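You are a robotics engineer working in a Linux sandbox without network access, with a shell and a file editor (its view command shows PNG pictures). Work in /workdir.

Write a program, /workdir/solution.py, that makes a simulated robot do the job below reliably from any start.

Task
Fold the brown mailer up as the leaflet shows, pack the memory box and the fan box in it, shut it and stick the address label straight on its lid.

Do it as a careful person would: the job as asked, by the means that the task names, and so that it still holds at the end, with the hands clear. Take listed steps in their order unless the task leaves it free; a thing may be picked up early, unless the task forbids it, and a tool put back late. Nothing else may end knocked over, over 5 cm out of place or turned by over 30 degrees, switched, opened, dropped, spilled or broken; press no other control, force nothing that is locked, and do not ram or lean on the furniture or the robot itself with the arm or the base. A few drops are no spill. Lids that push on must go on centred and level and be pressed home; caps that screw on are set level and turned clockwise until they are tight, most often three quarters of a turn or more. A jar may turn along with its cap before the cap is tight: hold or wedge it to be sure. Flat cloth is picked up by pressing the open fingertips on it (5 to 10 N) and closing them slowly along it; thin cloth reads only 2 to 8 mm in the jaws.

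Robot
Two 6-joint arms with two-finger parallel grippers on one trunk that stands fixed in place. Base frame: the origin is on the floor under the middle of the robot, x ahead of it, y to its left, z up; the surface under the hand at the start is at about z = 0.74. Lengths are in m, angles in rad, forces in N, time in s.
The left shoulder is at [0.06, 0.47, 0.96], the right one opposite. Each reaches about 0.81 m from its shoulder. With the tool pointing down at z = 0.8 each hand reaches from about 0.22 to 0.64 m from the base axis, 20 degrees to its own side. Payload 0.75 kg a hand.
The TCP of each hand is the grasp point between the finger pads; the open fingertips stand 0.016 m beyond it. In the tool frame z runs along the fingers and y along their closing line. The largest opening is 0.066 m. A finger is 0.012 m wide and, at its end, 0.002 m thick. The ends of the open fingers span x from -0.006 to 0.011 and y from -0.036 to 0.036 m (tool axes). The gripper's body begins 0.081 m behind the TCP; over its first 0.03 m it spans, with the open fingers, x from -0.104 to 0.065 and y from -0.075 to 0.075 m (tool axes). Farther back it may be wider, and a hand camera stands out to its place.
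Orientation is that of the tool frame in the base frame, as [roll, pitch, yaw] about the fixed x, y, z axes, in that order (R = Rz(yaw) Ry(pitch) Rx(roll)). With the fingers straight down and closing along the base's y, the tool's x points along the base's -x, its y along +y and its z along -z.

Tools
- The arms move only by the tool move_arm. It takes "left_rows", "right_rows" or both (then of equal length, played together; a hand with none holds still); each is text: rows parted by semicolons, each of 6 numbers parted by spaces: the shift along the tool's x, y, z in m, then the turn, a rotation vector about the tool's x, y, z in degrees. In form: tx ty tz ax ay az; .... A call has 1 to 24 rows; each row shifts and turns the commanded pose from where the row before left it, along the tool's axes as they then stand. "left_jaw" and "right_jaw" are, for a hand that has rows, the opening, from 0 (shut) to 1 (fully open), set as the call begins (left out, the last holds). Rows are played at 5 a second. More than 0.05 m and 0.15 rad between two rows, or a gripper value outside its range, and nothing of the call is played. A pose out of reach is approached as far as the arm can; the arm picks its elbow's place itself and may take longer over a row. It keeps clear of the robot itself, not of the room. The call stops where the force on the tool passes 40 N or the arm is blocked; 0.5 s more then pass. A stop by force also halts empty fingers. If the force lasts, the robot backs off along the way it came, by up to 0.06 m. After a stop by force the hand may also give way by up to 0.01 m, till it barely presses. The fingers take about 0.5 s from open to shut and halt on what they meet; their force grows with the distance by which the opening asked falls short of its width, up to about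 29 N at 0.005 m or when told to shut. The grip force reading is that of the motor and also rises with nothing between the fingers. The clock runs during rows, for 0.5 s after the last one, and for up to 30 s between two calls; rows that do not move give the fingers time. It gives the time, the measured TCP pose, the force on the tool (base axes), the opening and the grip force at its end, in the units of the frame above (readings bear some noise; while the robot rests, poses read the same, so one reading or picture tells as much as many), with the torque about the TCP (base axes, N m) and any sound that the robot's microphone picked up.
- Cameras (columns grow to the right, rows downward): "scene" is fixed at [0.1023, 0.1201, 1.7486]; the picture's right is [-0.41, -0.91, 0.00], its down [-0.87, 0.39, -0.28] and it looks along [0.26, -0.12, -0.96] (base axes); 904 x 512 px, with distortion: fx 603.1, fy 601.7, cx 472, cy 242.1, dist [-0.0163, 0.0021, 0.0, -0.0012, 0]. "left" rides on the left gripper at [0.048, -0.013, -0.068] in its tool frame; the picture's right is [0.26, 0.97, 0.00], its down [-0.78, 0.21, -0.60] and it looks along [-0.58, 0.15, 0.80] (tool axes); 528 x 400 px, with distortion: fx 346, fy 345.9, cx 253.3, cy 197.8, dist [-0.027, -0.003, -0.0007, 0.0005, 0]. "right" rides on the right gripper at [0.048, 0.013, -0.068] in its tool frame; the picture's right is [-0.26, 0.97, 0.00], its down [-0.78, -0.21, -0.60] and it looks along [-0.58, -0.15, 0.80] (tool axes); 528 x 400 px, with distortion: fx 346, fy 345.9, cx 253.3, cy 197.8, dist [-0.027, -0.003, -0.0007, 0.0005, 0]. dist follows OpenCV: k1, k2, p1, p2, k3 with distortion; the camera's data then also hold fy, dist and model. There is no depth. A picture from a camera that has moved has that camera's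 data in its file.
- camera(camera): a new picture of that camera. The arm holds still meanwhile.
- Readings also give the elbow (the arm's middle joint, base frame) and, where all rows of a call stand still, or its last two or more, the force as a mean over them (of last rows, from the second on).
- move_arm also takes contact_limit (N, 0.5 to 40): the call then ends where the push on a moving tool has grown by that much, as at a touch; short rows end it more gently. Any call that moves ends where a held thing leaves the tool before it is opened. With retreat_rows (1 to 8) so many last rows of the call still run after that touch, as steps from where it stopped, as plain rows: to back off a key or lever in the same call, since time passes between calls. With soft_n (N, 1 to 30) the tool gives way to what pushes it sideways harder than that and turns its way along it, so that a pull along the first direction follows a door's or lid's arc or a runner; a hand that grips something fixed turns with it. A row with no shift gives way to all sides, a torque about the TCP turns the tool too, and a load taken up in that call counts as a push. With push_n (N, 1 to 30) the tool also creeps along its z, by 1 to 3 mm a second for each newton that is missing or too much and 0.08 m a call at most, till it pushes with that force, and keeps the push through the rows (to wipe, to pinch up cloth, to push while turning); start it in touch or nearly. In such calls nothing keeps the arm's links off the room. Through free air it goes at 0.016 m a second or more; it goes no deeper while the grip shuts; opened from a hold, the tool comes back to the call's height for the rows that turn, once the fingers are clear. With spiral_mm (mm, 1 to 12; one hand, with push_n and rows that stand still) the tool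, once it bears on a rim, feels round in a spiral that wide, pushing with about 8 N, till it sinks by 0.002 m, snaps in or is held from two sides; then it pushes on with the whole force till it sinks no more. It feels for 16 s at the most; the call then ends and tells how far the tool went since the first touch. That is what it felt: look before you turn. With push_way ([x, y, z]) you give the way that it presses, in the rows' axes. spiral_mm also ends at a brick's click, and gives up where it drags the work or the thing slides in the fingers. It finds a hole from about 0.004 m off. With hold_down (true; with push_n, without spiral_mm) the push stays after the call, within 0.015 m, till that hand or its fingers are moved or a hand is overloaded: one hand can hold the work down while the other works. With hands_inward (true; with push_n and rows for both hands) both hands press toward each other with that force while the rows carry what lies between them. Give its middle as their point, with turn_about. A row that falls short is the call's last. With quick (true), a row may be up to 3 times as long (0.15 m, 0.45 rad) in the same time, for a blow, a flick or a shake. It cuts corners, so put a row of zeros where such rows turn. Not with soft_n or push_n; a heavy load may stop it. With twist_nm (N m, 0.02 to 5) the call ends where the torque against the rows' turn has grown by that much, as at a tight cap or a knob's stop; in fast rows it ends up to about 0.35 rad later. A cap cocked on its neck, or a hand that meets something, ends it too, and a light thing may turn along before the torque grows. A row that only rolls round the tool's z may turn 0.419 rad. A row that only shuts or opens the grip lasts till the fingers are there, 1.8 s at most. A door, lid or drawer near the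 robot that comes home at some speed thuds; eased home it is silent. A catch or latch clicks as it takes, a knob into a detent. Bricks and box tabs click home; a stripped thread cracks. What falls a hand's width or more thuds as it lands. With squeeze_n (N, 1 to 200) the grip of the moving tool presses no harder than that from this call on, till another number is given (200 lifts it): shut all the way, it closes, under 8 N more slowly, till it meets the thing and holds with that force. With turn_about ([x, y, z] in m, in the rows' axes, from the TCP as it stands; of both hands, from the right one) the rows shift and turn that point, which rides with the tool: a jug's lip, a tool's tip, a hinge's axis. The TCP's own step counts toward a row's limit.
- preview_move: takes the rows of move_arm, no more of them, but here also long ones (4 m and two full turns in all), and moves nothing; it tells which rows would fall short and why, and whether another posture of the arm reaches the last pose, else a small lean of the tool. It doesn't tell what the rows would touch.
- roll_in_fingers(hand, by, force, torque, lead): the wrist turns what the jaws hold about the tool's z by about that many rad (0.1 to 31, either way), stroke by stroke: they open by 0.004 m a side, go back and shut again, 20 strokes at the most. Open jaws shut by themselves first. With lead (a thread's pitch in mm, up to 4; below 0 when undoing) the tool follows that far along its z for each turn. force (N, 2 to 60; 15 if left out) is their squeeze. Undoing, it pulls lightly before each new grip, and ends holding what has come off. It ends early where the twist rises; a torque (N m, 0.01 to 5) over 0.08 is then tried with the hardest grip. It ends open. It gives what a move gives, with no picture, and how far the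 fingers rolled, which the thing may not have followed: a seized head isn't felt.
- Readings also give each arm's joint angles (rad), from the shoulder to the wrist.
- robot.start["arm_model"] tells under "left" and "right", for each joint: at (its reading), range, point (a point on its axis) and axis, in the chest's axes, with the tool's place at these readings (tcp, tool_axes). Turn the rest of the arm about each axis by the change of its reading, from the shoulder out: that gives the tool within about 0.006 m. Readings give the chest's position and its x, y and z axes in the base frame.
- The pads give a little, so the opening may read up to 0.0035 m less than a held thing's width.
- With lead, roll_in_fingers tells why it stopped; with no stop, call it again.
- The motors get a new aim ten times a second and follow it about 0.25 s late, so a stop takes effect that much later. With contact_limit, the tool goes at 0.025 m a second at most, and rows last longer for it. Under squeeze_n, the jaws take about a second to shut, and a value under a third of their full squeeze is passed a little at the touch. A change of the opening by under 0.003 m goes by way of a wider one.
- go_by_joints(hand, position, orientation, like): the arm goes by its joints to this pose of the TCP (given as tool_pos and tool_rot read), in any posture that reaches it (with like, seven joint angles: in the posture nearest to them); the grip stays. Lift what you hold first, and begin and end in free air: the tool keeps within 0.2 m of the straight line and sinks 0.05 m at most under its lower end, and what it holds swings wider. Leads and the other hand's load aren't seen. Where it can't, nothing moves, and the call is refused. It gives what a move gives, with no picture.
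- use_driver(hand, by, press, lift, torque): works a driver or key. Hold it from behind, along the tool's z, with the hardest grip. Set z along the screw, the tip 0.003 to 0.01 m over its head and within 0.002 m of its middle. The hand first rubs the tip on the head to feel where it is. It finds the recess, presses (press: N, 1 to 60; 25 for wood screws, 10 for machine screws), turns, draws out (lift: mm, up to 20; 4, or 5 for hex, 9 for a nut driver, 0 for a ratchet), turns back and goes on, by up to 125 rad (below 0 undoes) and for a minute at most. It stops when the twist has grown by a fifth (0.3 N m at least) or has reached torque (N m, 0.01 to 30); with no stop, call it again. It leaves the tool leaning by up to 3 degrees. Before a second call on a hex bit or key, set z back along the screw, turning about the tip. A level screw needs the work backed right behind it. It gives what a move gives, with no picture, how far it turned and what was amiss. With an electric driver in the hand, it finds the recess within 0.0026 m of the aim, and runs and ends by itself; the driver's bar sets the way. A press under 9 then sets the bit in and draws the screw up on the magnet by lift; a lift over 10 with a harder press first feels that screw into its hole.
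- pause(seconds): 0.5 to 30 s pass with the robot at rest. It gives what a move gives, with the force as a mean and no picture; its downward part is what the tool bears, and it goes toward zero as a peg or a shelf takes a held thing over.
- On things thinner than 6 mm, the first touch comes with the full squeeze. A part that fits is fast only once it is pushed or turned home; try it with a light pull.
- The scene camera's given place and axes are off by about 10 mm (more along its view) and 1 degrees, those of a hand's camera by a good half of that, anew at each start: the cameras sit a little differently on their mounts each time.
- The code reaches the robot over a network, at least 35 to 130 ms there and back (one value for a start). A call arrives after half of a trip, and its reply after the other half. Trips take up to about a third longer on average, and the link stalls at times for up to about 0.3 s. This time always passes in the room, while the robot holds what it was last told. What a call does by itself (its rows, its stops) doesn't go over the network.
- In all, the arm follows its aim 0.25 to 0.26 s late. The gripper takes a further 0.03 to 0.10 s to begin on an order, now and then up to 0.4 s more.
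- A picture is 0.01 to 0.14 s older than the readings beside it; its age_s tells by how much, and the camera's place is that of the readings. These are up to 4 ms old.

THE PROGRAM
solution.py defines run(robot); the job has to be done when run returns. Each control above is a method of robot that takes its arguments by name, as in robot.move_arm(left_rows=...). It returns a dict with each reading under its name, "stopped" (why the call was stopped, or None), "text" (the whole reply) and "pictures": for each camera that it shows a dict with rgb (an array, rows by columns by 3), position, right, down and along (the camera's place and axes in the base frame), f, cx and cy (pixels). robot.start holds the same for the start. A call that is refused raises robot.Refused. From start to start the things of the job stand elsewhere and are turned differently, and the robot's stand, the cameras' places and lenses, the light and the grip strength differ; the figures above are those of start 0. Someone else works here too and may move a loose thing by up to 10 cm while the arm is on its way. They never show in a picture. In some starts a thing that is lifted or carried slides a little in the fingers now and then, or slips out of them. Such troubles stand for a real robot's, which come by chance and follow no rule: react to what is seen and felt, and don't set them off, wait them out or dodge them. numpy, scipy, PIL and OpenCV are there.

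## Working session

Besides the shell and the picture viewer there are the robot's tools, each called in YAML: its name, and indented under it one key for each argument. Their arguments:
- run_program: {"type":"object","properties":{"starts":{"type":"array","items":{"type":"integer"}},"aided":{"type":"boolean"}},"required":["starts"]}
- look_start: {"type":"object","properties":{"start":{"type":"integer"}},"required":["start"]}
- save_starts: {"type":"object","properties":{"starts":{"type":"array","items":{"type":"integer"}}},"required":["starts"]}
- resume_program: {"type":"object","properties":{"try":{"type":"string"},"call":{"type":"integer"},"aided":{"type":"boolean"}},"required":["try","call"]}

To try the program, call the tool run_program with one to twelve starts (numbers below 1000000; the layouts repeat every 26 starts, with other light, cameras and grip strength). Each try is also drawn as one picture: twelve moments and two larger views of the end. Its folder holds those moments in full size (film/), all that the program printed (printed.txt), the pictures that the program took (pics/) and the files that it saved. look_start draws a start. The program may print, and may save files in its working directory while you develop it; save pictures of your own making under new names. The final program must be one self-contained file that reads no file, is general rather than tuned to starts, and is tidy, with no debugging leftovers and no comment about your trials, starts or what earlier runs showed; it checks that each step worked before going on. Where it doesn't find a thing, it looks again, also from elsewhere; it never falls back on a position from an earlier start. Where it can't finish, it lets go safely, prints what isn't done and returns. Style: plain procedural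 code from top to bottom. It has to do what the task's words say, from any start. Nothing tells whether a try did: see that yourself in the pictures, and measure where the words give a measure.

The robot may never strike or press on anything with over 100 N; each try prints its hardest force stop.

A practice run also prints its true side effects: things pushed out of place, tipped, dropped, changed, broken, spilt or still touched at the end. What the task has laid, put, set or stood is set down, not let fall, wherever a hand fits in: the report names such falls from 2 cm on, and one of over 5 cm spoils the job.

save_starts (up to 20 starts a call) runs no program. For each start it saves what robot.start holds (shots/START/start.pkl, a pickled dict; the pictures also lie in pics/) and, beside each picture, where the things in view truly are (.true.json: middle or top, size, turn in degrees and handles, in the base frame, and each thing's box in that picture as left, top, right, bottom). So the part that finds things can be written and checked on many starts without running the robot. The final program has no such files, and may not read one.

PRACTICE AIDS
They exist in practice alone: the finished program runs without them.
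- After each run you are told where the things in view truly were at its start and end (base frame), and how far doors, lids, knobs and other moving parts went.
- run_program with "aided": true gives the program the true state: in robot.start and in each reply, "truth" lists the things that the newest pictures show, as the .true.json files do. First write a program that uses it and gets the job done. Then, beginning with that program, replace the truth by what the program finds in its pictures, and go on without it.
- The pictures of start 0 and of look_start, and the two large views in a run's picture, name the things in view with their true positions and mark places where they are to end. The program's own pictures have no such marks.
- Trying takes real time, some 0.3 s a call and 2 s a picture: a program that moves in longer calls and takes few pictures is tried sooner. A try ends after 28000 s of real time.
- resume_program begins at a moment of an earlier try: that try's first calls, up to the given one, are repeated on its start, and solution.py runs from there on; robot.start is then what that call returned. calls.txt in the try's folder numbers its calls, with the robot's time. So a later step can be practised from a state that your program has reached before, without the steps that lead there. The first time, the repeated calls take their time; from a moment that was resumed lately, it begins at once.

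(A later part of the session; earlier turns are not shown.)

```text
truly, parts that move: brown mailer front wall turns from 90 (shut) to 0 (open) degrees: 0 at the start, 0 to 146.9 on the way, 85.4 at the end; brown mailer right front ear turns from 90 (shut) to 0 (open) degrees: -0 at the start, -24.2 to 151.3 on the way, 89.5 at the end; brown mailer left front ear turns from 90 (shut) to 0 (open) degrees: -0 at the start, -24.2 to 139.4 on the way, 89.5 at the end; brown mailer right outer wall turns from 90 (shut) to 0 (open) degrees: -0 at the start, -0.6 to 90.4 on the way, 89.6 at the end; brown mailer left outer wall turns from 90 (shut) to 0 (open) degrees: -0 at the start, -0.8 to 90.4 on the way, 89.6 at the end; brown mailer back wall turns from 90 (shut) to 0 (open) degrees: -0 at the start, -0.1 to 150.9 on the way, 88.5 at the end; brown mailer right wall top turns from 90 (shut) to 0 (open) degrees: 0 at the start, -0.3 to 98 on the way, 92.6 at the end; brown mailer right back ear turns from 90 (shut) to 0 (open) degrees: 0 at the start, -23.3 to 142.1 on the way, 89.5 at the end

start 138: the program ran to its end; ended at 1588 s after 819 calls; force stops 0; side effects: none; picture: runs/071_start138/film.png
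truly, at the start (base frame, m): brown mailer middle [0.467, 0.271, 0.741], turned -20.0 degrees; memory box middle [0.332, 0.123, 0.748], turned -8.0 degrees; brown mailer inside top [0.468, 0.275, 0.743], turned -20.0 degrees; fan box middle [0.409, -0.127, 0.751], turned 44.0 degrees; address label middle [0.337, -0.274, 0.815], turned -84.0 degrees; brown mailer back wall middle [0.498, 0.356, 0.741], turned to -0.0 degrees (shut 90.0, open 0.0); brown mailer left back ear middle [0.389, 0.394, 0.741], turned to 0.0 degrees (shut 90.0, open 0.0); brown mailer left outer wall middle [0.347, 0.315, 0.741], turned to -0.0 degrees (shut 90.0, open 0.0); brown mailer lid middle [0.528, 0.44, 0.741], turned to -0.0 degrees (shut 90.0, open 0.0); brown mailer left wall top middle [0.312, 0.327, 0.741], turned to 0.0 degrees (shut 90.0, open 0.0); brown mailer left lid wing middle [0.428, 0.476, 0.741], turned to 0.0 degrees (shut 90.0, open 0.0); brown mailer front wall middle [0.436, 0.186, 0.741], turned to 0.0 degrees (shut 90.0, open 0.0); brown mailer right back ear middle [0.605, 0.315, 0.741], turned to 0.0 degrees (shut 90.0, open 0.0); brown mailer left front ear middle [0.328, 0.227, 0.741], turned to -0.0 degrees (shut 90.0, open 0.0); brown mailer right outer wall middle [0.587, 0.227, 0.741], turned to -0.0 degrees (shut 90.0, open 0.0); brown mailer left inner wall middle [0.277, 0.34, 0.741], turned to 0.0 degrees (shut 90.0, open 0.0)
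truly, at the end (base frame, m): brown mailer middle [0.389, 0.174, 0.741], turned -77.0 degrees; address label middle [0.401, 0.153, 0.809], turned -77.0 degrees; brown mailer lid middle [0.392, 0.174, 0.807], turned to 93.8 degrees (shut 90.0, open 0.0); brown mailer right wall top middle [0.41, 0.086, 0.809], turned to 94.8 degrees (shut 90.0, open 0.0); label feeder middle [0.363, -0.271, 0.777], turned -84.0 degrees; brown mailer right lid wing middle [0.412, 0.096, 0.782], turned to 92.8 degrees (shut 90.0, open 0.0); brown mailer left wall top middle [0.369, 0.261, 0.809], turned to 92.8 degrees (shut 90.0, open 0.0); brown mailer right inner wall middle [0.409, 0.089, 0.775], turned to 84.6 degrees (shut 90.0, open 0.0); brown mailer right outer wall middle [0.411, 0.082, 0.776], turned to 89.6 degrees (shut 90.0, open 0.0); brown mailer tuck flap middle [0.338, 0.161, 0.774], turned to 85.5 degrees (shut 90.0, open 0.0); brown mailer right front ear middle [0.377, 0.078, 0.776], turned to 89.5 degrees (shut 90.0, open 0.0); brown mailer back wall middle [0.445, 0.187, 0.776], turned to 88.6 degrees (shut 90.0, open 0.0); brown mailer front wall middle [0.332, 0.16, 0.775], turned to 85.3 degrees (shut 90.0, open 0.0); brown mailer right back ear middle [0.441, 0.093, 0.775], turned to 89.5 degrees (shut 90.0, open 0.0); brown mailer left lid wing middle [0.375, 0.253, 0.782], turned to 93.7 degrees (shut 90.0, open 0.0); brown mailer left inner wall middle [0.369, 0.258, 0.776], turned to 86.6 degrees (shut 90.0, open 0.0)
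truly, parts that move: brown mailer back wall turns from 90 (shut) to 0 (open) degrees: -0 at the start, -0.1 to 150.4 on the way, 88.6 at the end; brown mailer left back ear turns from 90 (shut) to 0 (open) degrees: 0 at the start, -37.2 to 146.2 on the way, 89.5 at the end; brown mailer left outer wall turns from 90 (shut) to 0 (open) degrees: -0 at the start, -1.4 to 90.4 on the way, 89.6 at the end; brown mailer lid turns from 90 (shut) to 0 (open) degrees: -0 at the start, -15.9 to 93.8 on the way, 93.8 at the end; brown mailer left wall top turns from 90 (shut) to 0 (open) degrees: 0 at the start, -1 to 94.9 on the way, 92.8 at the end; brown mailer left lid wing turns from 90 (shut) to 0 (open) degrees: 0 at the start, -0.6 to 161.2 on the way, 93.7 at the end; brown mailer front wall turns from 90 (shut) to 0 (open) degrees: 0 at the start, 0 to 145.5 on the way, 85.3 at the end; brown mailer right back ear turns from 90 (shut) to 0 (open) degrees: 0 at the start, -22.4 to 138.9 on the way, 89.5 at the end

start 147: the program ran to its end; ended at 1602 s after 828 calls; force stops 0; side effects: none; picture: runs/071_start147/film.png
truly, at the start (base frame, m): brown mailer middle [0.418, 0.257, 0.741], turned -78.0 degrees; memory box middle [0.375, -0.024, 0.748], turned -9.0 degrees; brown mailer inside top [0.422, 0.257, 0.743], turned -78.0 degrees; fan box middle [0.352, -0.138, 0.751], turned 154.0 degrees; address label middle [0.38, -0.269, 0.815], turned -83.0 degrees; brown mailer back wall middle [0.507, 0.275, 0.741], turned to -0.0 degrees (shut 90.0, open 0.0); brown mailer front wall middle [0.33, 0.238, 0.741], turned to 0.0 degrees (shut 90.0, open 0.0); brown mailer right outer wall middle [0.444, 0.132, 0.741], turned to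 -0.0 degrees (shut 90.0, open 0.0); brown mailer right back ear middle [0.529, 0.162, 0.741], turned to 0.0 degrees (shut 90.0, open 0.0); brown mailer right front ear middle [0.354, 0.126, 0.741], turned to -0.0 degrees (shut 90.0, open 0.0); brown mailer left outer wall middle [0.392, 0.381, 0.741], turned to -0.0 degrees (shut 90.0, open 0.0); brown mailer right wall top middle [0.452, 0.095, 0.741], turned to 0.0 degrees (shut 90.0, open 0.0); brown mailer left back ear middle [0.482, 0.387, 0.741], turned to 0.0 degrees (shut 90.0, open 0.0); brown mailer left front ear middle [0.308, 0.351, 0.741], turned to -0.0 degrees (shut 90.0, open 0.0); brown mailer lid middle [0.594, 0.293, 0.741], turned to -0.0 degrees (shut 90.0, open 0.0); brown mailer left wall top middle [0.385, 0.418, 0.741], turned to 0.0 degrees (shut 90.0, open 0.0)
truly, at the end (base frame, m): brown mailer middle [0.388, 0.158, 0.741], turned -74.0 degrees; address label middle [0.394, 0.14, 0.809], turned -73.0 degrees; brown mailer lid middle [0.389, 0.158, 0.807], turned to 91.3 degrees (shut 90.0, open 0.0); brown mailer right wall top middle [0.413, 0.071, 0.809], turned to 93.7 degrees (shut 90.0, open 0.0); brown mailer right lid wing middle [0.412, 0.081, 0.782], turned to 94.5 degrees (shut 90.0, open 0.0); brown mailer left wall top middle [0.363, 0.244, 0.809], turned to 92.7 degrees (shut 90.0, open 0.0); brown mailer tuck flap middle [0.336, 0.143, 0.774], turned to 88.2 degrees (shut 90.0, open 0.0); brown mailer front wall middle [0.331, 0.141, 0.775], turned to 85.3 degrees (shut 90.0, open 0.0); brown mailer right inner wall middle [0.412, 0.075, 0.776], turned to 85.6 degrees (shut 90.0, open 0.0); brown mailer right front ear middle [0.381, 0.062, 0.776], turned to 89.5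 degrees (shut 90.0, open 0.0); brown mailer right outer wall middle [0.414, 0.068, 0.776], turned to 89.6 degrees (shut 90.0, open 0.0); brown mailer back wall middle [0.442, 0.173, 0.776], turned to 91.1 degrees (shut 90.0, open 0.0); brown mailer left lid wing middle [0.367, 0.235, 0.782], turned to 94.6 degrees (shut 90.0, open 0.0); brown mailer left inner wall middle [0.364, 0.241, 0.776], turned to 86.7 degrees (shut 90.0, open 0.0); brown mailer left outer wall middle [0.362, 0.248, 0.776], turned to 89.6 degrees (shut 90.0, open 0.0); label feeder middle [0.405, -0.266, 0.777], turned -83.0 degrees
truly, parts that move: brown mailer back wall turns from 90 (shut) to 0 (open) degrees: -0 at the start, -0.1 to 151.3 on the way, 91.1 at the end; brown mailer front wall turns from 90 (shut) to 0 (open) degrees: 0 at the start, 0 to 146.1 on the way, 85.3 at the end; brown mailer right outer wall turns from 90 (shut) to 0 (open) degrees: -0 at the start, -0.7 to 90.4 on the way, 89.6 at the end; brown mailer right back ear turns from 90 (shut) to 0 (open) degrees: 0 at the start, -27.1 to 141.8 on the way, 89.5 at the end; brown mailer right front ear turns from 90 (shut) to 0 (open) degrees: -0 at the start, -21.9 to 149 on the way, 89.5 at the end; brown mailer left outer wall turns from 90 (shut) to 0 (open) degrees: -0 at the start, -0.7 to 90.4 on the way, 89.6 at the end; brown mailer right wall top turns from 90 (shut) to 0 (open) degrees: 0 at the start, -0.4 to 95 on the way, 93.7 at the end; brown mailer left back ear turns from 90 (shut) to 0 (open) degrees: 0 at the start, -40.6 to 145 on the way, 89.5 at the end

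start 150: the program ran to its end; ended at 1603 s after 808 calls; force stops 0; side effects: none; picture: runs/071_start150/film.png
truly, at the start (base frame, m): brown mailer middle [0.356, 0.236, 0.741], turned -77.0 degrees; memory box middle [0.28, -0.25, 0.748], turned -92.0 degrees; brown mailer inside top [0.36, 0.237, 0.743], turned -77.0 degrees; fan box middle [0.374, -0.142, 0.751], turned 2.0 degrees; address label middle [0.374, -0.315, 0.815], turned -100.0 degrees; brown mailer right front ear middle [0.296, 0.104, 0.741], turned to -0.0 degrees (shut 90.0, open 0.0); brown mailer right outer wall middle [0.386, 0.112, 0.741], turned to -0.0 degrees (shut 90.0, open 0.0); brown mailer front wall middle [0.269, 0.215, 0.741], turned to 0.0 degrees (shut 90.0, open 0.0); brown mailer right wall top middle [0.394, 0.076, 0.741], turned to 0.0 degrees (shut 90.0, open 0.0); brown mailer right inner wall middle [0.403, 0.04, 0.741], turned to 0.0 degrees (shut 90.0, open 0.0); brown mailer right back ear middle [0.47, 0.144, 0.741], turned to 0.0 degrees (shut 90.0, open 0.0); brown mailer back wall middle [0.445, 0.257, 0.741], turned to -0.0 degrees (shut 90.0, open 0.0); label feeder middle [0.399, -0.32, 0.777], turned -100.0 degrees; brown mailer left front ear middle [0.243, 0.328, 0.741], turned to -0.0 degrees (shut 90.0, open 0.0); mailer leaflet middle [0.594, -0.195, 0.873], turned -89.0 degrees; brown mailer left outer wall middle [0.327, 0.36, 0.741], turned to -0.0 degrees (shut 90.0, open 0.0)
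truly, at the end (base frame, m): address label middle [0.399, 0.14, 0.809], turned -73.0 degrees; brown mailer lid middle [0.397, 0.161, 0.807], turned to 94.7 degrees (shut 90.0, open 0.0); brown mailer right wall top middle [0.418, 0.074, 0.809], turned to 93.8 degrees (shut 90.0, open 0.0); label feeder middle [0.397, -0.321, 0.777], turned -98.0 degrees; brown mailer right lid wing middle [0.42, 0.085, 0.782], turned to 95.8 degrees (shut 90.0, open 0.0); brown mailer tuck flap middle [0.343, 0.146, 0.774], turned to 84.4 degrees (shut 90.0, open 0.0); brown mailer left wall top middle [0.368, 0.247, 0.809], turned to 90.7 degrees (shut 90.0, open 0.0); brown mailer front wall middle [0.336, 0.144, 0.775], turned to 85.1 degrees (shut 90.0, open 0.0); brown mailer right front ear middle [0.385, 0.064, 0.776], turned to 89.5 degrees (shut 90.0, open 0.0); brown mailer right inner wall middle [0.417, 0.077, 0.776], turned to 85.6 degrees (shut 90.0, open 0.0); brown mailer right outer wall middle [0.419, 0.07, 0.776], turned to 89.6 degrees (shut 90.0, open 0.0); brown mailer back wall middle [0.449, 0.176, 0.776], turned to 87.6 degrees (shut 90.0, open 0.0); brown mailer left lid wing middle [0.376, 0.238, 0.782], turned to 95.4 degrees (shut 90.0, open 0.0); brown mailer left inner wall middle [0.369, 0.243, 0.776], turned to 88.7 degrees (shut 90.0, open 0.0); brown mailer left outer wall middle [0.367, 0.25, 0.776], turned to 89.6 degrees (shut 90.0, open 0.0); brown mailer left back ear middle [0.4, 0.256, 0.775], turned to 89.5 degrees (shut 90.0, open 0.0)
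truly, parts that move: brown mailer right front ear turns from 90 (shut) to 0 (open) degrees: -0 at the start, -22.6 to 150.2 on the way, 89.5 at the end; brown mailer right outer wall turns from 90 (shut) to 0 (open) degrees: -0 at the start, -0.6 to 90.4 on the way, 89.6 at the end; brown mailer front wall turns from 90 (shut) to 0 (open) degrees: 0 at the start, 0 to 146.3 on the way, 85.1 at the end; brown mailer right wall top turns from 90 (shut) to 0 (open) degrees: 0 at the start, -0.4 to 94.8 on the way, 93.8 at the end; brown mailer right inner wall turns from 90 (shut) to 0 (open) degrees: 0 at the start, 0 to 111 on the way, 85.6 at the end; brown mailer right back ear turns from 90 (shut) to 0 (open) degrees: 0 at the start, -28.1 to 140.5 on the way, 89.5 at the end; brown mailer back wall turns from 90 (shut) to 0 (open) degrees: -0 at the start, -0.1 to 148.4 on the way, 87.6 at the end; brown mailer left front ear turns from 90 (shut) to 0 (open) degrees: -0 at the start, -22.6 to 138.9 on the way, 89.5 at the end

start 152: the program ran to its end; ended at 1552 s after 760 calls; force stops 6, the hardest at 65 N; side effects: none; picture: runs/071_start152/film.png
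truly, at the start (base frame, m): brown mailer middle [0.404, 0.285, 0.741], turned -58.0 degrees; memory box middle [0.356, -0.013, 0.748], turned -111.0 degrees; brown mailer inside top [0.408, 0.287, 0.743], turned -58.0 degrees; fan box middle [0.316, -0.151, 0.751], turned -1.0 degrees; address label middle [0.386, -0.273, 0.815], turned -93.0 degrees; brown mailer front wall middle [0.328, 0.238, 0.741], turned to 0.0 degrees (shut 90.0, open 0.0); brown mailer right front ear middle [0.389, 0.14, 0.741], turned to -0.0 degrees (shut 90.0, open 0.0); brown mailer back wall middle [0.481, 0.333, 0.741], turned to -0.0 degrees (shut 90.0, open 0.0); brown mailer right outer wall middle [0.472, 0.177, 0.741], turned to -0.0 degrees (shut 90.0, open 0.0); brown mailer left front ear middle [0.268, 0.336, 0.741], turned to -0.0 degrees (shut 90.0, open 0.0); brown mailer left outer wall middle [0.337, 0.393, 0.741], turned to -0.0 degrees (shut 90.0, open 0.0); brown mailer right wall top middle [0.491, 0.145, 0.741], turned to 0.0 degrees (shut 90.0, open 0.0); brown mailer right back ear middle [0.541, 0.234, 0.741], turned to 0.0 degrees (shut 90.0, open 0.0); brown mailer left back ear middle [0.419, 0.43, 0.741], turned to 0.0 degrees (shut 90.0, open 0.0); brown mailer left wall top middle [0.317, 0.425, 0.741], turned to 0.0 degrees (shut 90.0, open 0.0); brown mailer right inner wall middle [0.511, 0.114, 0.741], turned to 0.0 degrees (shut 90.0, open 0.0)
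truly, at the end (base frame, m): brown mailer middle [0.323, 0.214, 0.741], turned -38.0 degrees; memory box middle [0.311, 0.213, 0.751], turned -44.0 degrees; address label middle [0.386, -0.273, 0.815], turned -93.0 degrees; brown mailer tuck flap middle [0.286, 0.168, 0.891], turned to -6.5 degrees (shut 90.0, open 0.0); brown mailer lid middle [0.329, 0.222, 0.84], turned to 55.1 degrees (shut 90.0, open 0.0); brown mailer left lid wing middle [0.255, 0.261, 0.819], turned to 89.1 degrees (shut 90.0, open 0.0); brown mailer left wall top middle [0.252, 0.27, 0.809], turned to 92.0 degrees (shut 90.0, open 0.0); brown mailer right lid wing middle [0.385, 0.16, 0.819], turned to 89.1 degrees (shut 90.0, open 0.0); brown mailer right wall top middle [0.394, 0.158, 0.809], turned to 94.4 degrees (shut 90.0, open 0.0); brown mailer back wall middle [0.357, 0.258, 0.776], turned to 90.9 degrees (shut 90.0, open 0.0); brown mailer left inner wall middle [0.255, 0.267, 0.776], turned to 87.4 degrees (shut 90.0, open 0.0); brown mailer left outer wall middle [0.249, 0.272, 0.776], turned to 89.6 degrees (shut 90.0, open 0.0); label feeder middle [0.412, -0.274, 0.777], turned -93.0 degrees; brown mailer front wall middle [0.286, 0.167, 0.775], turned to 84.9 degrees (shut 90.0, open 0.0); brown mailer right outer wall middle [0.396, 0.156, 0.776], turned to 89.6 degrees (shut 90.0, open 0.0); mailer leaflet middle [0.628, -0.145, 0.873], turned -95.0 degrees
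truly, parts that move: brown mailer front wall turns from 90 (shut) to 0 (open) degrees: 0 at the start, 0 to 145 on the way, 84.9 at the end; brown mailer right front ear turns from 90 (shut) to 0 (open) degrees: -0 at the start, -19.1 to 147.1 on the way, 89.5 at the end; brown mailer back wall turns from 90 (shut) to 0 (open) degrees: -0 at the start, -0.1 to 151.3 on the way, 90.9 at the end; brown mailer right outer wall turns from 90 (shut) to 0 (open) degrees: -0 at the start, -0.7 to 90.4 on the way, 89.6 at the end; brown mailer left front ear turns from 90 (shut) to 0 (open) degrees: -0 at the start, -19.1 to 141 on the way, 89.5 at the end; brown mailer left outer wall turns from 90 (shut) to 0 (open) degrees: -0 at the start, -0.7 to 90.4 on the way, 89.6 at the end; brown mailer right wall top turns from 90 (shut) to 0 (open) degrees: 0 at the start, -0.4 to 95.9 on the way, 94.4 at the end; brown mailer right back ear turns from 90 (shut) to 0 (open) degrees: 0 at the start, -19.8 to 142.4 on the way, 89.5 at the end
FAILED shut

start 153: the program ran to its end; ended at 1731 s after 878 calls; force stops 0; side effects: none; picture: runs/071_start153/film.png
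truly, at the start (base frame, m): brown mailer middle [0.391, 0.336, 0.741], turned -102.0 degrees; memory box middle [0.496, -0.046, 0.748], turned -89.0 degrees; brown mailer inside top [0.394, 0.335, 0.743], turned -102.0 degrees; fan box middle [0.394, -0.017, 0.751], turned 61.0 degrees; address label middle [0.44, -0.218, 0.815], turned -100.0 degrees; brown mailer left outer wall middle [0.416, 0.461, 0.741], turned to -0.0 degrees (shut 90.0, open 0.0); brown mailer left back ear middle [0.501, 0.431, 0.741], turned to 0.0 degrees (shut 90.0, open 0.0); brown mailer left wall top middle [0.424, 0.497, 0.741], turned to 0.0 degrees (shut 90.0, open 0.0); brown mailer back wall middle [0.479, 0.318, 0.741], turned to -0.0 degrees (shut 90.0, open 0.0); brown mailer left front ear middle [0.326, 0.466, 0.741], turned to -0.0 degrees (shut 90.0, open 0.0); brown mailer front wall middle [0.302, 0.354, 0.741], turned to 0.0 degrees (shut 90.0, open 0.0); brown mailer left inner wall middle [0.431, 0.533, 0.741], turned to 0.0 degrees (shut 90.0, open 0.0); label feeder middle [0.465, -0.223, 0.777], turned -100.0 degrees; brown mailer left lid wing middle [0.588, 0.405, 0.741], turned to 0.0 degrees (shut 90.0, open 0.0); brown mailer lid middle [0.566, 0.3, 0.741], turned to -0.0 degrees (shut 90.0, open 0.0); brown mailer right outer wall middle [0.365, 0.211, 0.741], turned to -0.0 degrees (shut 90.0, open 0.0)
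truly, at the end (base frame, m): address label middle [0.386, 0.152, 0.813], turned -71.0 degrees; brown mailer lid middle [0.383, 0.174, 0.811], turned to 91.4 degrees (shut 90.0, open 0.0); brown mailer left wall top middle [0.348, 0.258, 0.809], turned to 91.0 degrees (shut 90.0, open 0.0); brown mailer tuck flap middle [0.329, 0.156, 0.783], turned to 87.1 degrees (shut 90.0, open 0.0); brown mailer right wall top middle [0.407, 0.087, 0.809], turned to 93.5 degrees (shut 90.0, open 0.0); brown mailer front wall middle [0.322, 0.153, 0.775], turned to 85.4 degrees (shut 90.0, open 0.0); brown mailer left lid wing middle [0.356, 0.25, 0.786], turned to 94.5 degrees (shut 90.0, open 0.0); brown mailer right lid wing middle [0.408, 0.098, 0.786], turned to 93.7 degrees (shut 90.0, open 0.0); brown mailer left inner wall middle [0.35, 0.254, 0.776], turned to 88.4 degrees (shut 90.0, open 0.0); brown mailer left front ear middle [0.316, 0.247, 0.776], turned to 89.5 degrees (shut 90.0, open 0.0); brown mailer back wall middle [0.433, 0.192, 0.776], turned to 86.6 degrees (shut 90.0, open 0.0); brown mailer left outer wall middle [0.347, 0.261, 0.776], turned to 89.6 degrees (shut 90.0, open 0.0); brown mailer right inner wall middle [0.406, 0.091, 0.776], turned to 85.9 degrees (shut 90.0, open 0.0); brown mailer right front ear middle [0.375, 0.076, 0.776], turned to 89.5 degrees (shut 90.0, open 0.0); brown mailer left back ear middle [0.38, 0.269, 0.776], turned to 89.5 degrees (shut 90.0, open 0.0); brown mailer right outer wall middle [0.408, 0.084, 0.776], turned to 89.6 degrees (shut 90.0, open 0.0)
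truly, parts that move: brown mailer left outer wall turns from 90 (shut) to 0 (open) degrees: -0 at the start, -0.6 to 90.4 on the way, 89.6 at the end; brown mailer left back ear turns from 90 (shut) to 0 (open) degrees: 0 at the start, -43 to 144.1 on the way, 89.5 at the end; brown mailer left wall top turns from 90 (shut) to 0 (open) degrees: 0 at the start, -0.9 to 95 on the way, 91 at the end; brown mailer back wall turns from 90 (shut) to 0 (open) degrees: -0 at the start, -0.1 to 151.9 on the way, 86.6 at the end; brown mailer left front ear turns from 90 (shut) to 0 (open) degrees: -0 at the start, -21.1 to 139.6 on the way, 89.5 at the end; brown mailer front wall turns from 90 (shut) to 0 (open) degrees: 0 at the start, 0 to 145.8 on the way, 85.4 at the end; brown mailer left inner wall turns from 90 (shut) to 0 (open) degrees: 0 at the start, 0 to 109.8 on the way, 88.4 at the end; brown mailer left lid wing turns from 90 (shut) to 0 (open) degrees: 0 at the start, -0.7 to 163.7 on the way, 94.5 at the end

start 155: the program ran to its end; ended at 867 s after 434 calls; force stops 3, the hardest at 42 N; side effects: mailer right inner is still touched; picture: runs/071_start155/film.png
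truly, at the start (base frame, m): brown mailer middle [0.404, 0.244, 0.741], turned -95.0 degrees; memory box middle [0.479, -0.156, 0.748], turned 93.0 degrees; brown mailer inside top [0.408, 0.244, 0.743], turned -95.0 degrees; fan box middle [0.366, -0.147, 0.751], turned 158.0 degrees; address label middle [0.395, -0.305, 0.815], turned -93.0 degrees; brown mailer front wall middle [0.314, 0.251, 0.741], turned to 0.0 degrees (shut 90.0, open 0.0); brown mailer right outer wall middle [0.393, 0.117, 0.741], turned to -0.0 degrees (shut 90.0, open 0.0); brown mailer right inner wall middle [0.387, 0.043, 0.741], turned to 0.0 degrees (shut 90.0, open 0.0); brown mailer back wall middle [0.494, 0.237, 0.741], turned to -0.0 degrees (shut 90.0, open 0.0); brown mailer right wall top middle [0.39, 0.08, 0.741], turned to 0.0 degrees (shut 90.0, open 0.0); label feeder middle [0.42, -0.306, 0.777], turned -93.0 degrees; brown mailer right back ear middle [0.483, 0.122, 0.741], turned to 0.0 degrees (shut 90.0, open 0.0); brown mailer left front ear middle [0.325, 0.366, 0.741], turned to -0.0 degrees (shut 90.0, open 0.0); brown mailer left outer wall middle [0.414, 0.371, 0.741], turned to -0.0 degrees (shut 90.0, open 0.0); brown mailer left back ear middle [0.502, 0.351, 0.741], turned to 0.0 degrees (shut 90.0, open 0.0); brown mailer left wall top middle [0.417, 0.408, 0.741], turned to 0.0 degrees (shut 90.0, open 0.0)
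truly, at the end (base frame, m): brown mailer middle [0.41, 0.242, 0.741], turned -122.0 degrees; memory box middle [0.479, -0.156, 0.748], turned 93.0 degrees; brown mailer inside top [0.414, 0.24, 0.743], turned -122.0 degrees; fan box middle [0.366, -0.147, 0.751], turned 158.0 degrees; address label middle [0.395, -0.305, 0.815], turned -93.0 degrees; brown mailer right inner wall middle [0.302, 0.072, 0.741], turned to 0.2 degrees (shut 90.0, open 0.0); brown mailer right wall top middle [0.322, 0.103, 0.742], turned to -0.2 degrees (shut 90.0, open 0.0); brown mailer right outer wall middle [0.342, 0.135, 0.742], turned to 0.0 degrees (shut 90.0, open 0.0); brown mailer right front ear middle [0.297, 0.178, 0.774], turned to -4.3 degrees (shut 90.0, open 0.0); brown mailer right back ear middle [0.401, 0.112, 0.774], turned to -5.1 degrees (shut 90.0, open 0.0); brown mailer right lid wing middle [0.412, 0.115, 0.864], turned to 0.7 degrees (shut 90.0, open 0.0); brown mailer front wall middle [0.36, 0.274, 0.775], turned to 85.4 degrees (shut 90.0, open 0.0); brown mailer back wall middle [0.461, 0.21, 0.775], turned to 83.9 degrees (shut 90.0, open 0.0); brown mailer tuck flap middle [0.477, 0.2, 0.948], turned to 0.2 degrees (shut 90.0, open 0.0); brown mailer lid middle [0.469, 0.205, 0.864], turned to -0.2 degrees (shut 90.0, open 0.0); brown mailer left lid wing middle [0.526, 0.296, 0.864], turned to 0.6 degrees (shut 90.0, open 0.0)
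truly, parts that move: brown mailer front wall turns from 90 (shut) to 0 (open) degrees: 0 at the start, 0 to 143.9 on the way, 85.4 at the end; brown mailer right outer wall turns from 90 (shut) to 0 (open) degrees: -0 at the start, -2.2 to 2 on the way, 0 at the end; brown mailer right inner wall turns from 90 (shut) to 0 (open) degrees: 0 at the start, 0 to 2 on the way, 0.2 at the end; brown mailer back wall turns from 90 (shut) to 0 (open) degrees: -0 at the start, -0.1 to 143.9 on the way, 83.9 at the end; brown mailer right wall top turns from 90 (shut) to 0 (open) degrees: 0 at the start, -0.6 to 1.5 on the way, -0.2 at the end; brown mailer right back ear turns from 90 (shut) to 0 (open) degrees: 0 at the start, -17 to 0.9 on the way, -5.1 at the end; brown mailer left front ear turns from 90 (shut) to 0 (open) degrees: -0 at the start, -16.2 to 141.7 on the way, 83.4 at the end; brown mailer left outer wall turns from 90 (shut) to 0 (open) degrees: -0 at the start, -0.2 to 90.4 on the way, 67.4 at the end
FAILED fold_left_side

start 133: the program ran to its end; ended at 1572 s after 793 calls; force stops 0; side effects: none; picture: runs/071_start133/film.png
truly, at the start (base frame, m): brown mailer middle [0.366, 0.288, 0.741], turned -98.0 degrees; memory box middle [0.394, -0.054, 0.748], turned 11.0 degrees; brown mailer inside top [0.37, 0.288, 0.743], turned -98.0 degrees; fan box middle [0.432, -0.137, 0.751], turned -2.0 degrees; address label middle [0.365, -0.246, 0.815], turned -85.0 degrees; brown mailer right outer wall middle [0.349, 0.162, 0.741], turned to -0.0 degrees (shut 90.0, open 0.0); brown mailer right wall top middle [0.344, 0.125, 0.741], turned to 0.0 degrees (shut 90.0, open 0.0); brown mailer right back ear middle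 [0.439, 0.162, 0.741], turned to 0.0 degrees (shut 90.0, open 0.0); brown mailer right front ear middle [0.262, 0.187, 0.741], turned to -0.0 degrees (shut 90.0, open 0.0); brown mailer back wall middle [0.456, 0.276, 0.741], turned to -0.0 degrees (shut 90.0, open 0.0); brown mailer front wall middle [0.277, 0.301, 0.741], turned to -0.0 degrees (shut 90.0, open 0.0); brown mailer right inner wall middle [0.339, 0.089, 0.741], turned to 0.0 degrees (shut 90.0, open 0.0); label feeder middle [0.391, -0.244, 0.777], turned -85.0 degrees; brown mailer right lid wing middle [0.529, 0.157, 0.741], turned to 0.0 degrees (shut 90.0, open 0.0); brown mailer lid middle [0.544, 0.264, 0.741], turned to -0.0 degrees (shut 90.0, open 0.0); brown mailer left outer wall middle [0.384, 0.415, 0.741], turned to -0.0 degrees (shut 90.0, open 0.0)
truly, at the end (base frame, m): address label middle [0.393, 0.15, 0.809], turned -73.0 degrees; brown mailer lid middle [0.39, 0.17, 0.807], turned to 94.1 degrees (shut 90.0, open 0.0); brown mailer right wall top middle [0.413, 0.083, 0.809], turned to 94.6 degrees (shut 90.0, open 0.0); brown mailer left wall top middle [0.36, 0.255, 0.809], turned to 93.0 degrees (shut 90.0, open 0.0); brown mailer back wall middle [0.441, 0.186, 0.776], turned to 88.3 degrees (shut 90.0, open 0.0); brown mailer right lid wing middle [0.414, 0.095, 0.782], turned to 96.1 degrees (shut 90.0, open 0.0); brown mailer left lid wing middle [0.367, 0.247, 0.782], turned to 94.5 degrees (shut 90.0, open 0.0); brown mailer tuck flap middle [0.336, 0.154, 0.774], turned to 85.2 degrees (shut 90.0, open 0.0); brown mailer front wall middle [0.33, 0.152, 0.775], turned to 85.2 degrees (shut 90.0, open 0.0); brown mailer right inner wall middle [0.412, 0.087, 0.776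], turned to 84.8 degrees (shut 90.0, open 0.0); brown mailer left inner wall middle [0.361, 0.252, 0.776], turned to 86.4 degrees (shut 90.0, open 0.0); brown mailer right back ear middle [0.444, 0.093, 0.775], turned to 89.5 degrees (shut 90.0, open 0.0); brown mailer right outer wall middle [0.414, 0.08, 0.776], turned to 89.6 degrees (shut 90.0, open 0.0); brown mailer left back ear middle [0.39, 0.265, 0.775], turned to 89.5 degrees (shut 90.0, open 0.0); brown mailer left outer wall middle [0.359, 0.259, 0.776], turned to 89.6 degrees (shut 90.0, open 0.0); brown mailer right front ear middle [0.38, 0.073, 0.776], turned to 89.5 degrees (shut 90.0, open 0.0)
truly, parts that move: brown mailer right outer wall turns from 90 (shut) to 0 (open) degrees: -0 at the start, -0.8 to 90.4 on the way, 89.6 at the end; brown mailer right wall top turns from 90 (shut) to 0 (open) degrees: 0 at the start, -0.5 to 98.4 on the way, 94.6 at the end; brown mailer right back ear turns from 90 (shut) to 0 (open) degrees: 0 at the start, -24.9 to 145.2 on the way, 89.5 at the end; brown mailer right front ear turns from 90 (shut) to 0 (open) degrees: -0 at the start, -18.5 to 147 on the way, 89.5 at the end; brown mailer back wall turns from 90 (shut) to 0 (open) degrees: -0 at the start, -0.1 to 150 on the way, 88.3 at the end; brown mailer front wall turns from 90 (shut) to 0 (open) degrees: -0 at the start, -0 to 144.8 on the way, 85.2 at the end; brown mailer right inner wall turns from 90 (shut) to 0 (open) degrees: 0 at the start, 0 to 110.4 on the way, 84.8 at the end; brown mailer right lid wing turns from 90 (shut) to 0 (open) degrees: 0 at the start, -1.4 to 162.1 on the way, 96.1 at the end

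start 134: the program ran to its end; ended at 1819 s after 949 calls; force stops 0; side effects: none; picture: runs/071_start134/film.png
truly, at the start (base frame, m): brown mailer middle [0.346, 0.212, 0.741], turned -74.0 degrees; memory box middle [0.476, -0.024, 0.748], turned -115.0 degrees; brown mailer inside top [0.349, 0.213, 0.743], turned -74.0 degrees; fan box middle [0.322, -0.038, 0.751], turned -88.0 degrees; address label middle [0.425, -0.197, 0.815], turned -103.0 degrees; brown mailer back wall middle [0.433, 0.237, 0.741], turned to 0.0 degrees (shut 90.0, open 0.0); brown mailer front wall middle [0.259, 0.186, 0.741], turned to -0.0 degrees (shut 90.0, open 0.0); brown mailer right outer wall middle [0.381, 0.089, 0.742], turned to 0.0 degrees (shut 90.0, open 0.0); brown mailer right back ear middle [0.463, 0.126, 0.742], turned to 0.0 degrees (shut 90.0, open 0.0); brown mailer left outer wall middle [0.31, 0.334, 0.742], turned to 0.0 degrees (shut 90.0, open 0.0); brown mailer left back ear middle [0.399, 0.347, 0.741], turned to 0.0 degrees (shut 90.0, open 0.0); brown mailer right front ear middle [0.292, 0.076, 0.742], turned to 0.0 degrees (shut 90.0, open 0.0); brown mailer right wall top middle [0.392, 0.053, 0.742], turned to -0.0 degrees (shut 90.0, open 0.0); brown mailer lid middle [0.518, 0.262, 0.742], turned to 0.0 degrees (shut 90.0, open 0.0); brown mailer left front ear middle [0.228, 0.297, 0.741], turned to 0.0 degrees (shut 90.0, open 0.0); brown mailer left wall top middle [0.299, 0.37, 0.742], turned to -0.0 degrees (shut 90.0, open 0.0)
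truly, at the end (base frame, m): address label middle [0.396, 0.143, 0.809], turned -75.0 degrees; brown mailer lid middle [0.39, 0.162, 0.807], turned to 91.3 degrees (shut 90.0, open 0.0); brown mailer right wall top middle [0.414, 0.075, 0.809], turned to 94.2 degrees (shut 90.0, open 0.0); brown mailer left wall top middle [0.367, 0.249, 0.809], turned to 91.9 degrees (shut 90.0, open 0.0); brown mailer front wall middle [0.333, 0.146, 0.775], turned to 85.1 degrees (shut 90.0, open 0.0); brown mailer tuck flap middle [0.338, 0.148, 0.774], turned to 88.2 degrees (shut 90.0, open 0.0); brown mailer right lid wing middle [0.412, 0.085, 0.782], turned to 94.3 degrees (shut 90.0, open 0.0); brown mailer right front ear middle [0.381, 0.066, 0.776], turned to 89.5 degrees (shut 90.0, open 0.0); brown mailer right inner wall middle [0.413, 0.078, 0.776], turned to 85.1 degrees (shut 90.0, open 0.0); brown mailer right outer wall middle [0.415, 0.071, 0.776], turned to 89.6 degrees (shut 90.0, open 0.0); brown mailer left lid wing middle [0.371, 0.239, 0.782], turned to 94.5 degrees (shut 90.0, open 0.0); brown mailer back wall middle [0.444, 0.176, 0.776], turned to 91.1 degrees (shut 90.0, open 0.0); brown mailer left inner wall middle [0.368, 0.245, 0.776], turned to 87.5 degrees (shut 90.0, open 0.0); brown mailer left outer wall middle [0.366, 0.252, 0.776], turned to 89.6 degrees (shut 90.0, open 0.0); label feeder middle [0.451, -0.203, 0.777], turned -103.0 degrees; mailer leaflet middle [0.639, -0.085, 0.873], turned -90.0 degrees
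truly, parts that move: brown mailer back wall turns from 90 (shut) to 0 (open) degrees: 0 at the start, -0.1 to 148.5 on the way, 91.1 at the end; brown mailer front wall turns from 90 (shut) to 0 (open) degrees: -0 at the start, -0 to 145.8 on the way, 85.1 at the end; brown mailer right outer wall turns from 90 (shut) to 0 (open) degrees: 0 at the start, -0.8 to 90.7 on the way, 89.6 at the end; brown mailer right back ear turns from 90 (shut) to 0 (open) degrees: 0 at the start, -28.7 to 142.5 on the way, 89.5 at the end; brown mailer left outer wall turns from 90 (shut) to 0 (open) degrees: 0 at the start, -1 to 90.4 on the way, 89.6 at the end; brown mailer left back ear turns from 90 (shut) to 0 (open) degrees: 0 at the start, -28.7 to 141.6 on the way, 89.5 at the end; brown mailer right front ear turns from 90 (shut) to 0 (open) degrees: 0 at the start, -21 to 151.5 on the way, 89.5 at the end; brown mailer right wall top turns from 90 (shut) to 0 (open) degrees: -0 at the start, -0.5 to 94.8 on the way, 94.2 at the end

start 139: the program ran to its end; ended at 1789 s after 893 calls; force stops 1, the hardest at 40 N; side effects: none; picture: runs/071_start139/film.png
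truly, at the start (base frame, m): brown mailer middle [0.406, 0.35, 0.741], turned -65.0 degrees; memory box middle [0.517, -0.026, 0.748], turned -107.0 degrees; brown mailer inside top [0.41, 0.352, 0.743], turned -65.0 degrees; fan box middle [0.379, 0.068, 0.751], turned -88.0 degrees; address label middle [0.401, -0.208, 0.815], turned -73.0 degrees; label feeder middle [0.426, -0.201, 0.777], turned -73.0 degrees; brown mailer front wall middle [0.324, 0.312, 0.741], turned to 0.0 degrees (shut 90.0, open 0.0); brown mailer left front ear middle [0.277, 0.417, 0.741], turned to -0.0 degrees (shut 90.0, open 0.0); brown mailer left outer wall middle [0.352, 0.466, 0.741], turned to -0.0 degrees (shut 90.0, open 0.0); brown mailer left wall top middle [0.336, 0.5, 0.741], turned to 0.0 degrees (shut 90.0, open 0.0); brown mailer left back ear middle [0.438, 0.492, 0.741], turned to 0.0 degrees (shut 90.0, open 0.0); brown mailer back wall middle [0.488, 0.389, 0.741], turned to -0.0 degrees (shut 90.0, open 0.0); brown mailer left inner wall middle [0.32, 0.533, 0.741], turned to 0.0 degrees (shut 90.0, open 0.0); brown mailer right front ear middle [0.374, 0.208, 0.741], turned to -0.0 degrees (shut 90.0, open 0.0); brown mailer right outer wall middle [0.46, 0.235, 0.741], turned to -0.0 degrees (shut 90.0, open 0.0); brown mailer right inner wall middle [0.492, 0.168, 0.741], turned to 0.0 degrees (shut 90.0, open 0.0)
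truly, at the end (base frame, m): address label middle [0.397, 0.167, 0.81], turned -71.0 degrees; brown mailer lid middle [0.393, 0.187, 0.807], turned to 92.5 degrees (shut 90.0, open 0.0); brown mailer right wall top middle [0.421, 0.101, 0.809], turned to 94.7 degrees (shut 90.0, open 0.0); brown mailer left wall top middle [0.361, 0.271, 0.809], turned to 90.6 degrees (shut 90.0, open 0.0); brown mailer back wall middle [0.444, 0.205, 0.776], turned to 89.9 degrees (shut 90.0, open 0.0); brown mailer right lid wing middle [0.42, 0.112, 0.782], turned to 94.9 degrees (shut 90.0, open 0.0); brown mailer right inner wall middle [0.419, 0.105, 0.775], turned to 84.7 degrees (shut 90.0, open 0.0); brown mailer right back ear middle [0.45, 0.111, 0.774], turned to 89.5 degrees (shut 90.0, open 0.0); brown mailer right outer wall middle [0.422, 0.098, 0.776], turned to 89.6 degrees (shut 90.0, open 0.0); brown mailer front wall middle [0.337, 0.167, 0.775], turned to 88.6 degrees (shut 90.0, open 0.0); brown mailer left lid wing middle [0.367, 0.263, 0.782], turned to 94.3 degrees (shut 90.0, open 0.0); brown mailer left inner wall middle [0.363, 0.268, 0.776], turned to 88.8 degrees (shut 90.0, open 0.0); brown mailer left outer wall middle [0.36, 0.274, 0.776], turned to 89.6 degrees (shut 90.0, open 0.0); label feeder middle [0.426, -0.201, 0.777], turned -73.0 degrees; mailer leaflet middle [0.68, -0.071, 0.873], turned -92.0 degrees
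truly, parts that move: brown mailer front wall turns from 90 (shut) to 0 (open) degrees: 0 at the start, 0 to 147.5 on the way, 88.6 at the end; brown mailer left front ear turns from 90 (shut) to 0 (open) degrees: -0 at the start, -26.1 to 140.9 on the way, 89.5 at the end; brown mailer left outer wall turns from 90 (shut) to 0 (open) degrees: -0 at the start, -0.7 to 90.4 on the way, 89.6 at the end; brown mailer left wall top turns from 90 (shut) to 0 (open) degrees: 0 at the start, -1 to 94.5 on the way, 90.6 at the end; brown mailer left back ear turns from 90 (shut) to 0 (open) degrees: 0 at the start, -18.1 to 141.9 on the way, 89.5 at the end; brown mailer back wall turns from 90 (shut) to 0 (open) degrees: -0 at the start, -0.1 to 144.3 on the way, 89.9 at the end; brown mailer left inner wall turns from 90 (shut) to 0 (open) degrees: 0 at the start, 0 to 109.6 on the way, 88.8 at the end; brown mailer right front ear turns from 90 (shut) to 0 (open) degrees: -0 at the start, -26.1 to 148.2 on the way, 89.5 at the end
```

```bash
cd /workdir && dev/s 071 2>&1 | cut -c1-400 | head -40; wc -l dev/core.py dev/part_*.py dev/dbg.py
```

```text
071_start132 fm:88 ft:10 mr:22 ff:46 fb:63 fle:50 BAD#294 ath>.Failed: it did not work in several tries
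071_start133 fm:76 ft:10 mr:2 ff:54 fb:63 fle:48 fls:62 BAD#353 fre:57 frs:50 frw:23 p:143 s:95 ptl:13 sl:97
071_start134 fm:81 ft:10 mr:46 ff:106 fb:66 BAD#321 fle:55 fls:60 fre:51 frs:46 frw:15 [memory box is not where it was] [fingers do not get round memory bo] [fingers do not get round memory bo] p:190 s:110 ptl:14 sl:99
071_start135 fm:82 ft:10 mr:2 ff:57 fb:72 fle:46 fls:60 fre:50 frs:48 frw:22 p:132 BAD#680 s:100 ptl:15 sl:99
071_start138 fm:71 ft:10 mr:22 ff:47 fb:64 fle:48 fls:62 fre:49 frs:49 frw:23 [fan box slipped in fingers] p:159 BAD#703 s:100 ptl:15 sl:100
071_start139 fm:78 ft:10 [fan box is not where it was] mr:71 ff:56 fb:63 fle:48 fls:58 BAD#422 fre:57 frs:47 frw:22 [(left hand): force on tool passed ] p:166 BAD#772 s:97 ptl:13 sl:107
071_start146 fm:81 ft:12 mr:26 ff:69 fb:69 fle:50 fls:62 fre:54 frs:48 frw:22 p:116 BAD#671 s:159 ptl:13 sl:102
071_start147 fm:82 ft:10 mr:2 ff:71 fb:69 fle:47 fls:58 fre:52 frs:47 frw:23 [memory box slipped in fingers] p:148 s:107 ptl:14 sl:98
071_start150 fm:81 ft:10 mr:2 ff:85 fb:71 fle:48 fls:58 fre:50 frs:46 frw:14 p:133 s:96 ptl:14 BAD#804 sl:100
071_start152 fm:87 ft:33 mr:20 ff:41 fb:67 fle:47 fls:60 fre:62 frs:47 frw:23 p:107 [side wall is not in hand] [(left hand): force on tool passed ] [(left hand): force on tool passed ] [(left hand): force on tool passed ] [(left hand): force on tool passed ] [(left hand): force on tool passed ] [(left hand): force on tool passed ] ath>.Failed: it did not work in several tries
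071_start153 fm:75 ft:10 mr:2 ff:60 fb:62 BAD#220 fle:53 fls:58 fre:62 frs:48 frw:29 p:138 s:164 ptl:14 sl:103
071_start155 fm:80 ft:10 mr:2 ff:110 fb:75 fle:50 [(left hand): force on tool passed ] BAD#404 [(left hand): force on tool passed ] [(left hand): force on tool passed ] ath>.Failed: it did not work in several tries
  395 dev/core.py
   69 dev/part_1model.py
  173 dev/part_2travel.py
  336 dev/part_3see.py
  160 dev/part_4find.py
  107 dev/part_5boxes.py
  580 dev/part_6erect.py
  211 dev/part_7shut.py
  127 dev/part_8label.py
   35 dev/part_9run.py
  112 dev/dbg.py
 2305 total
```

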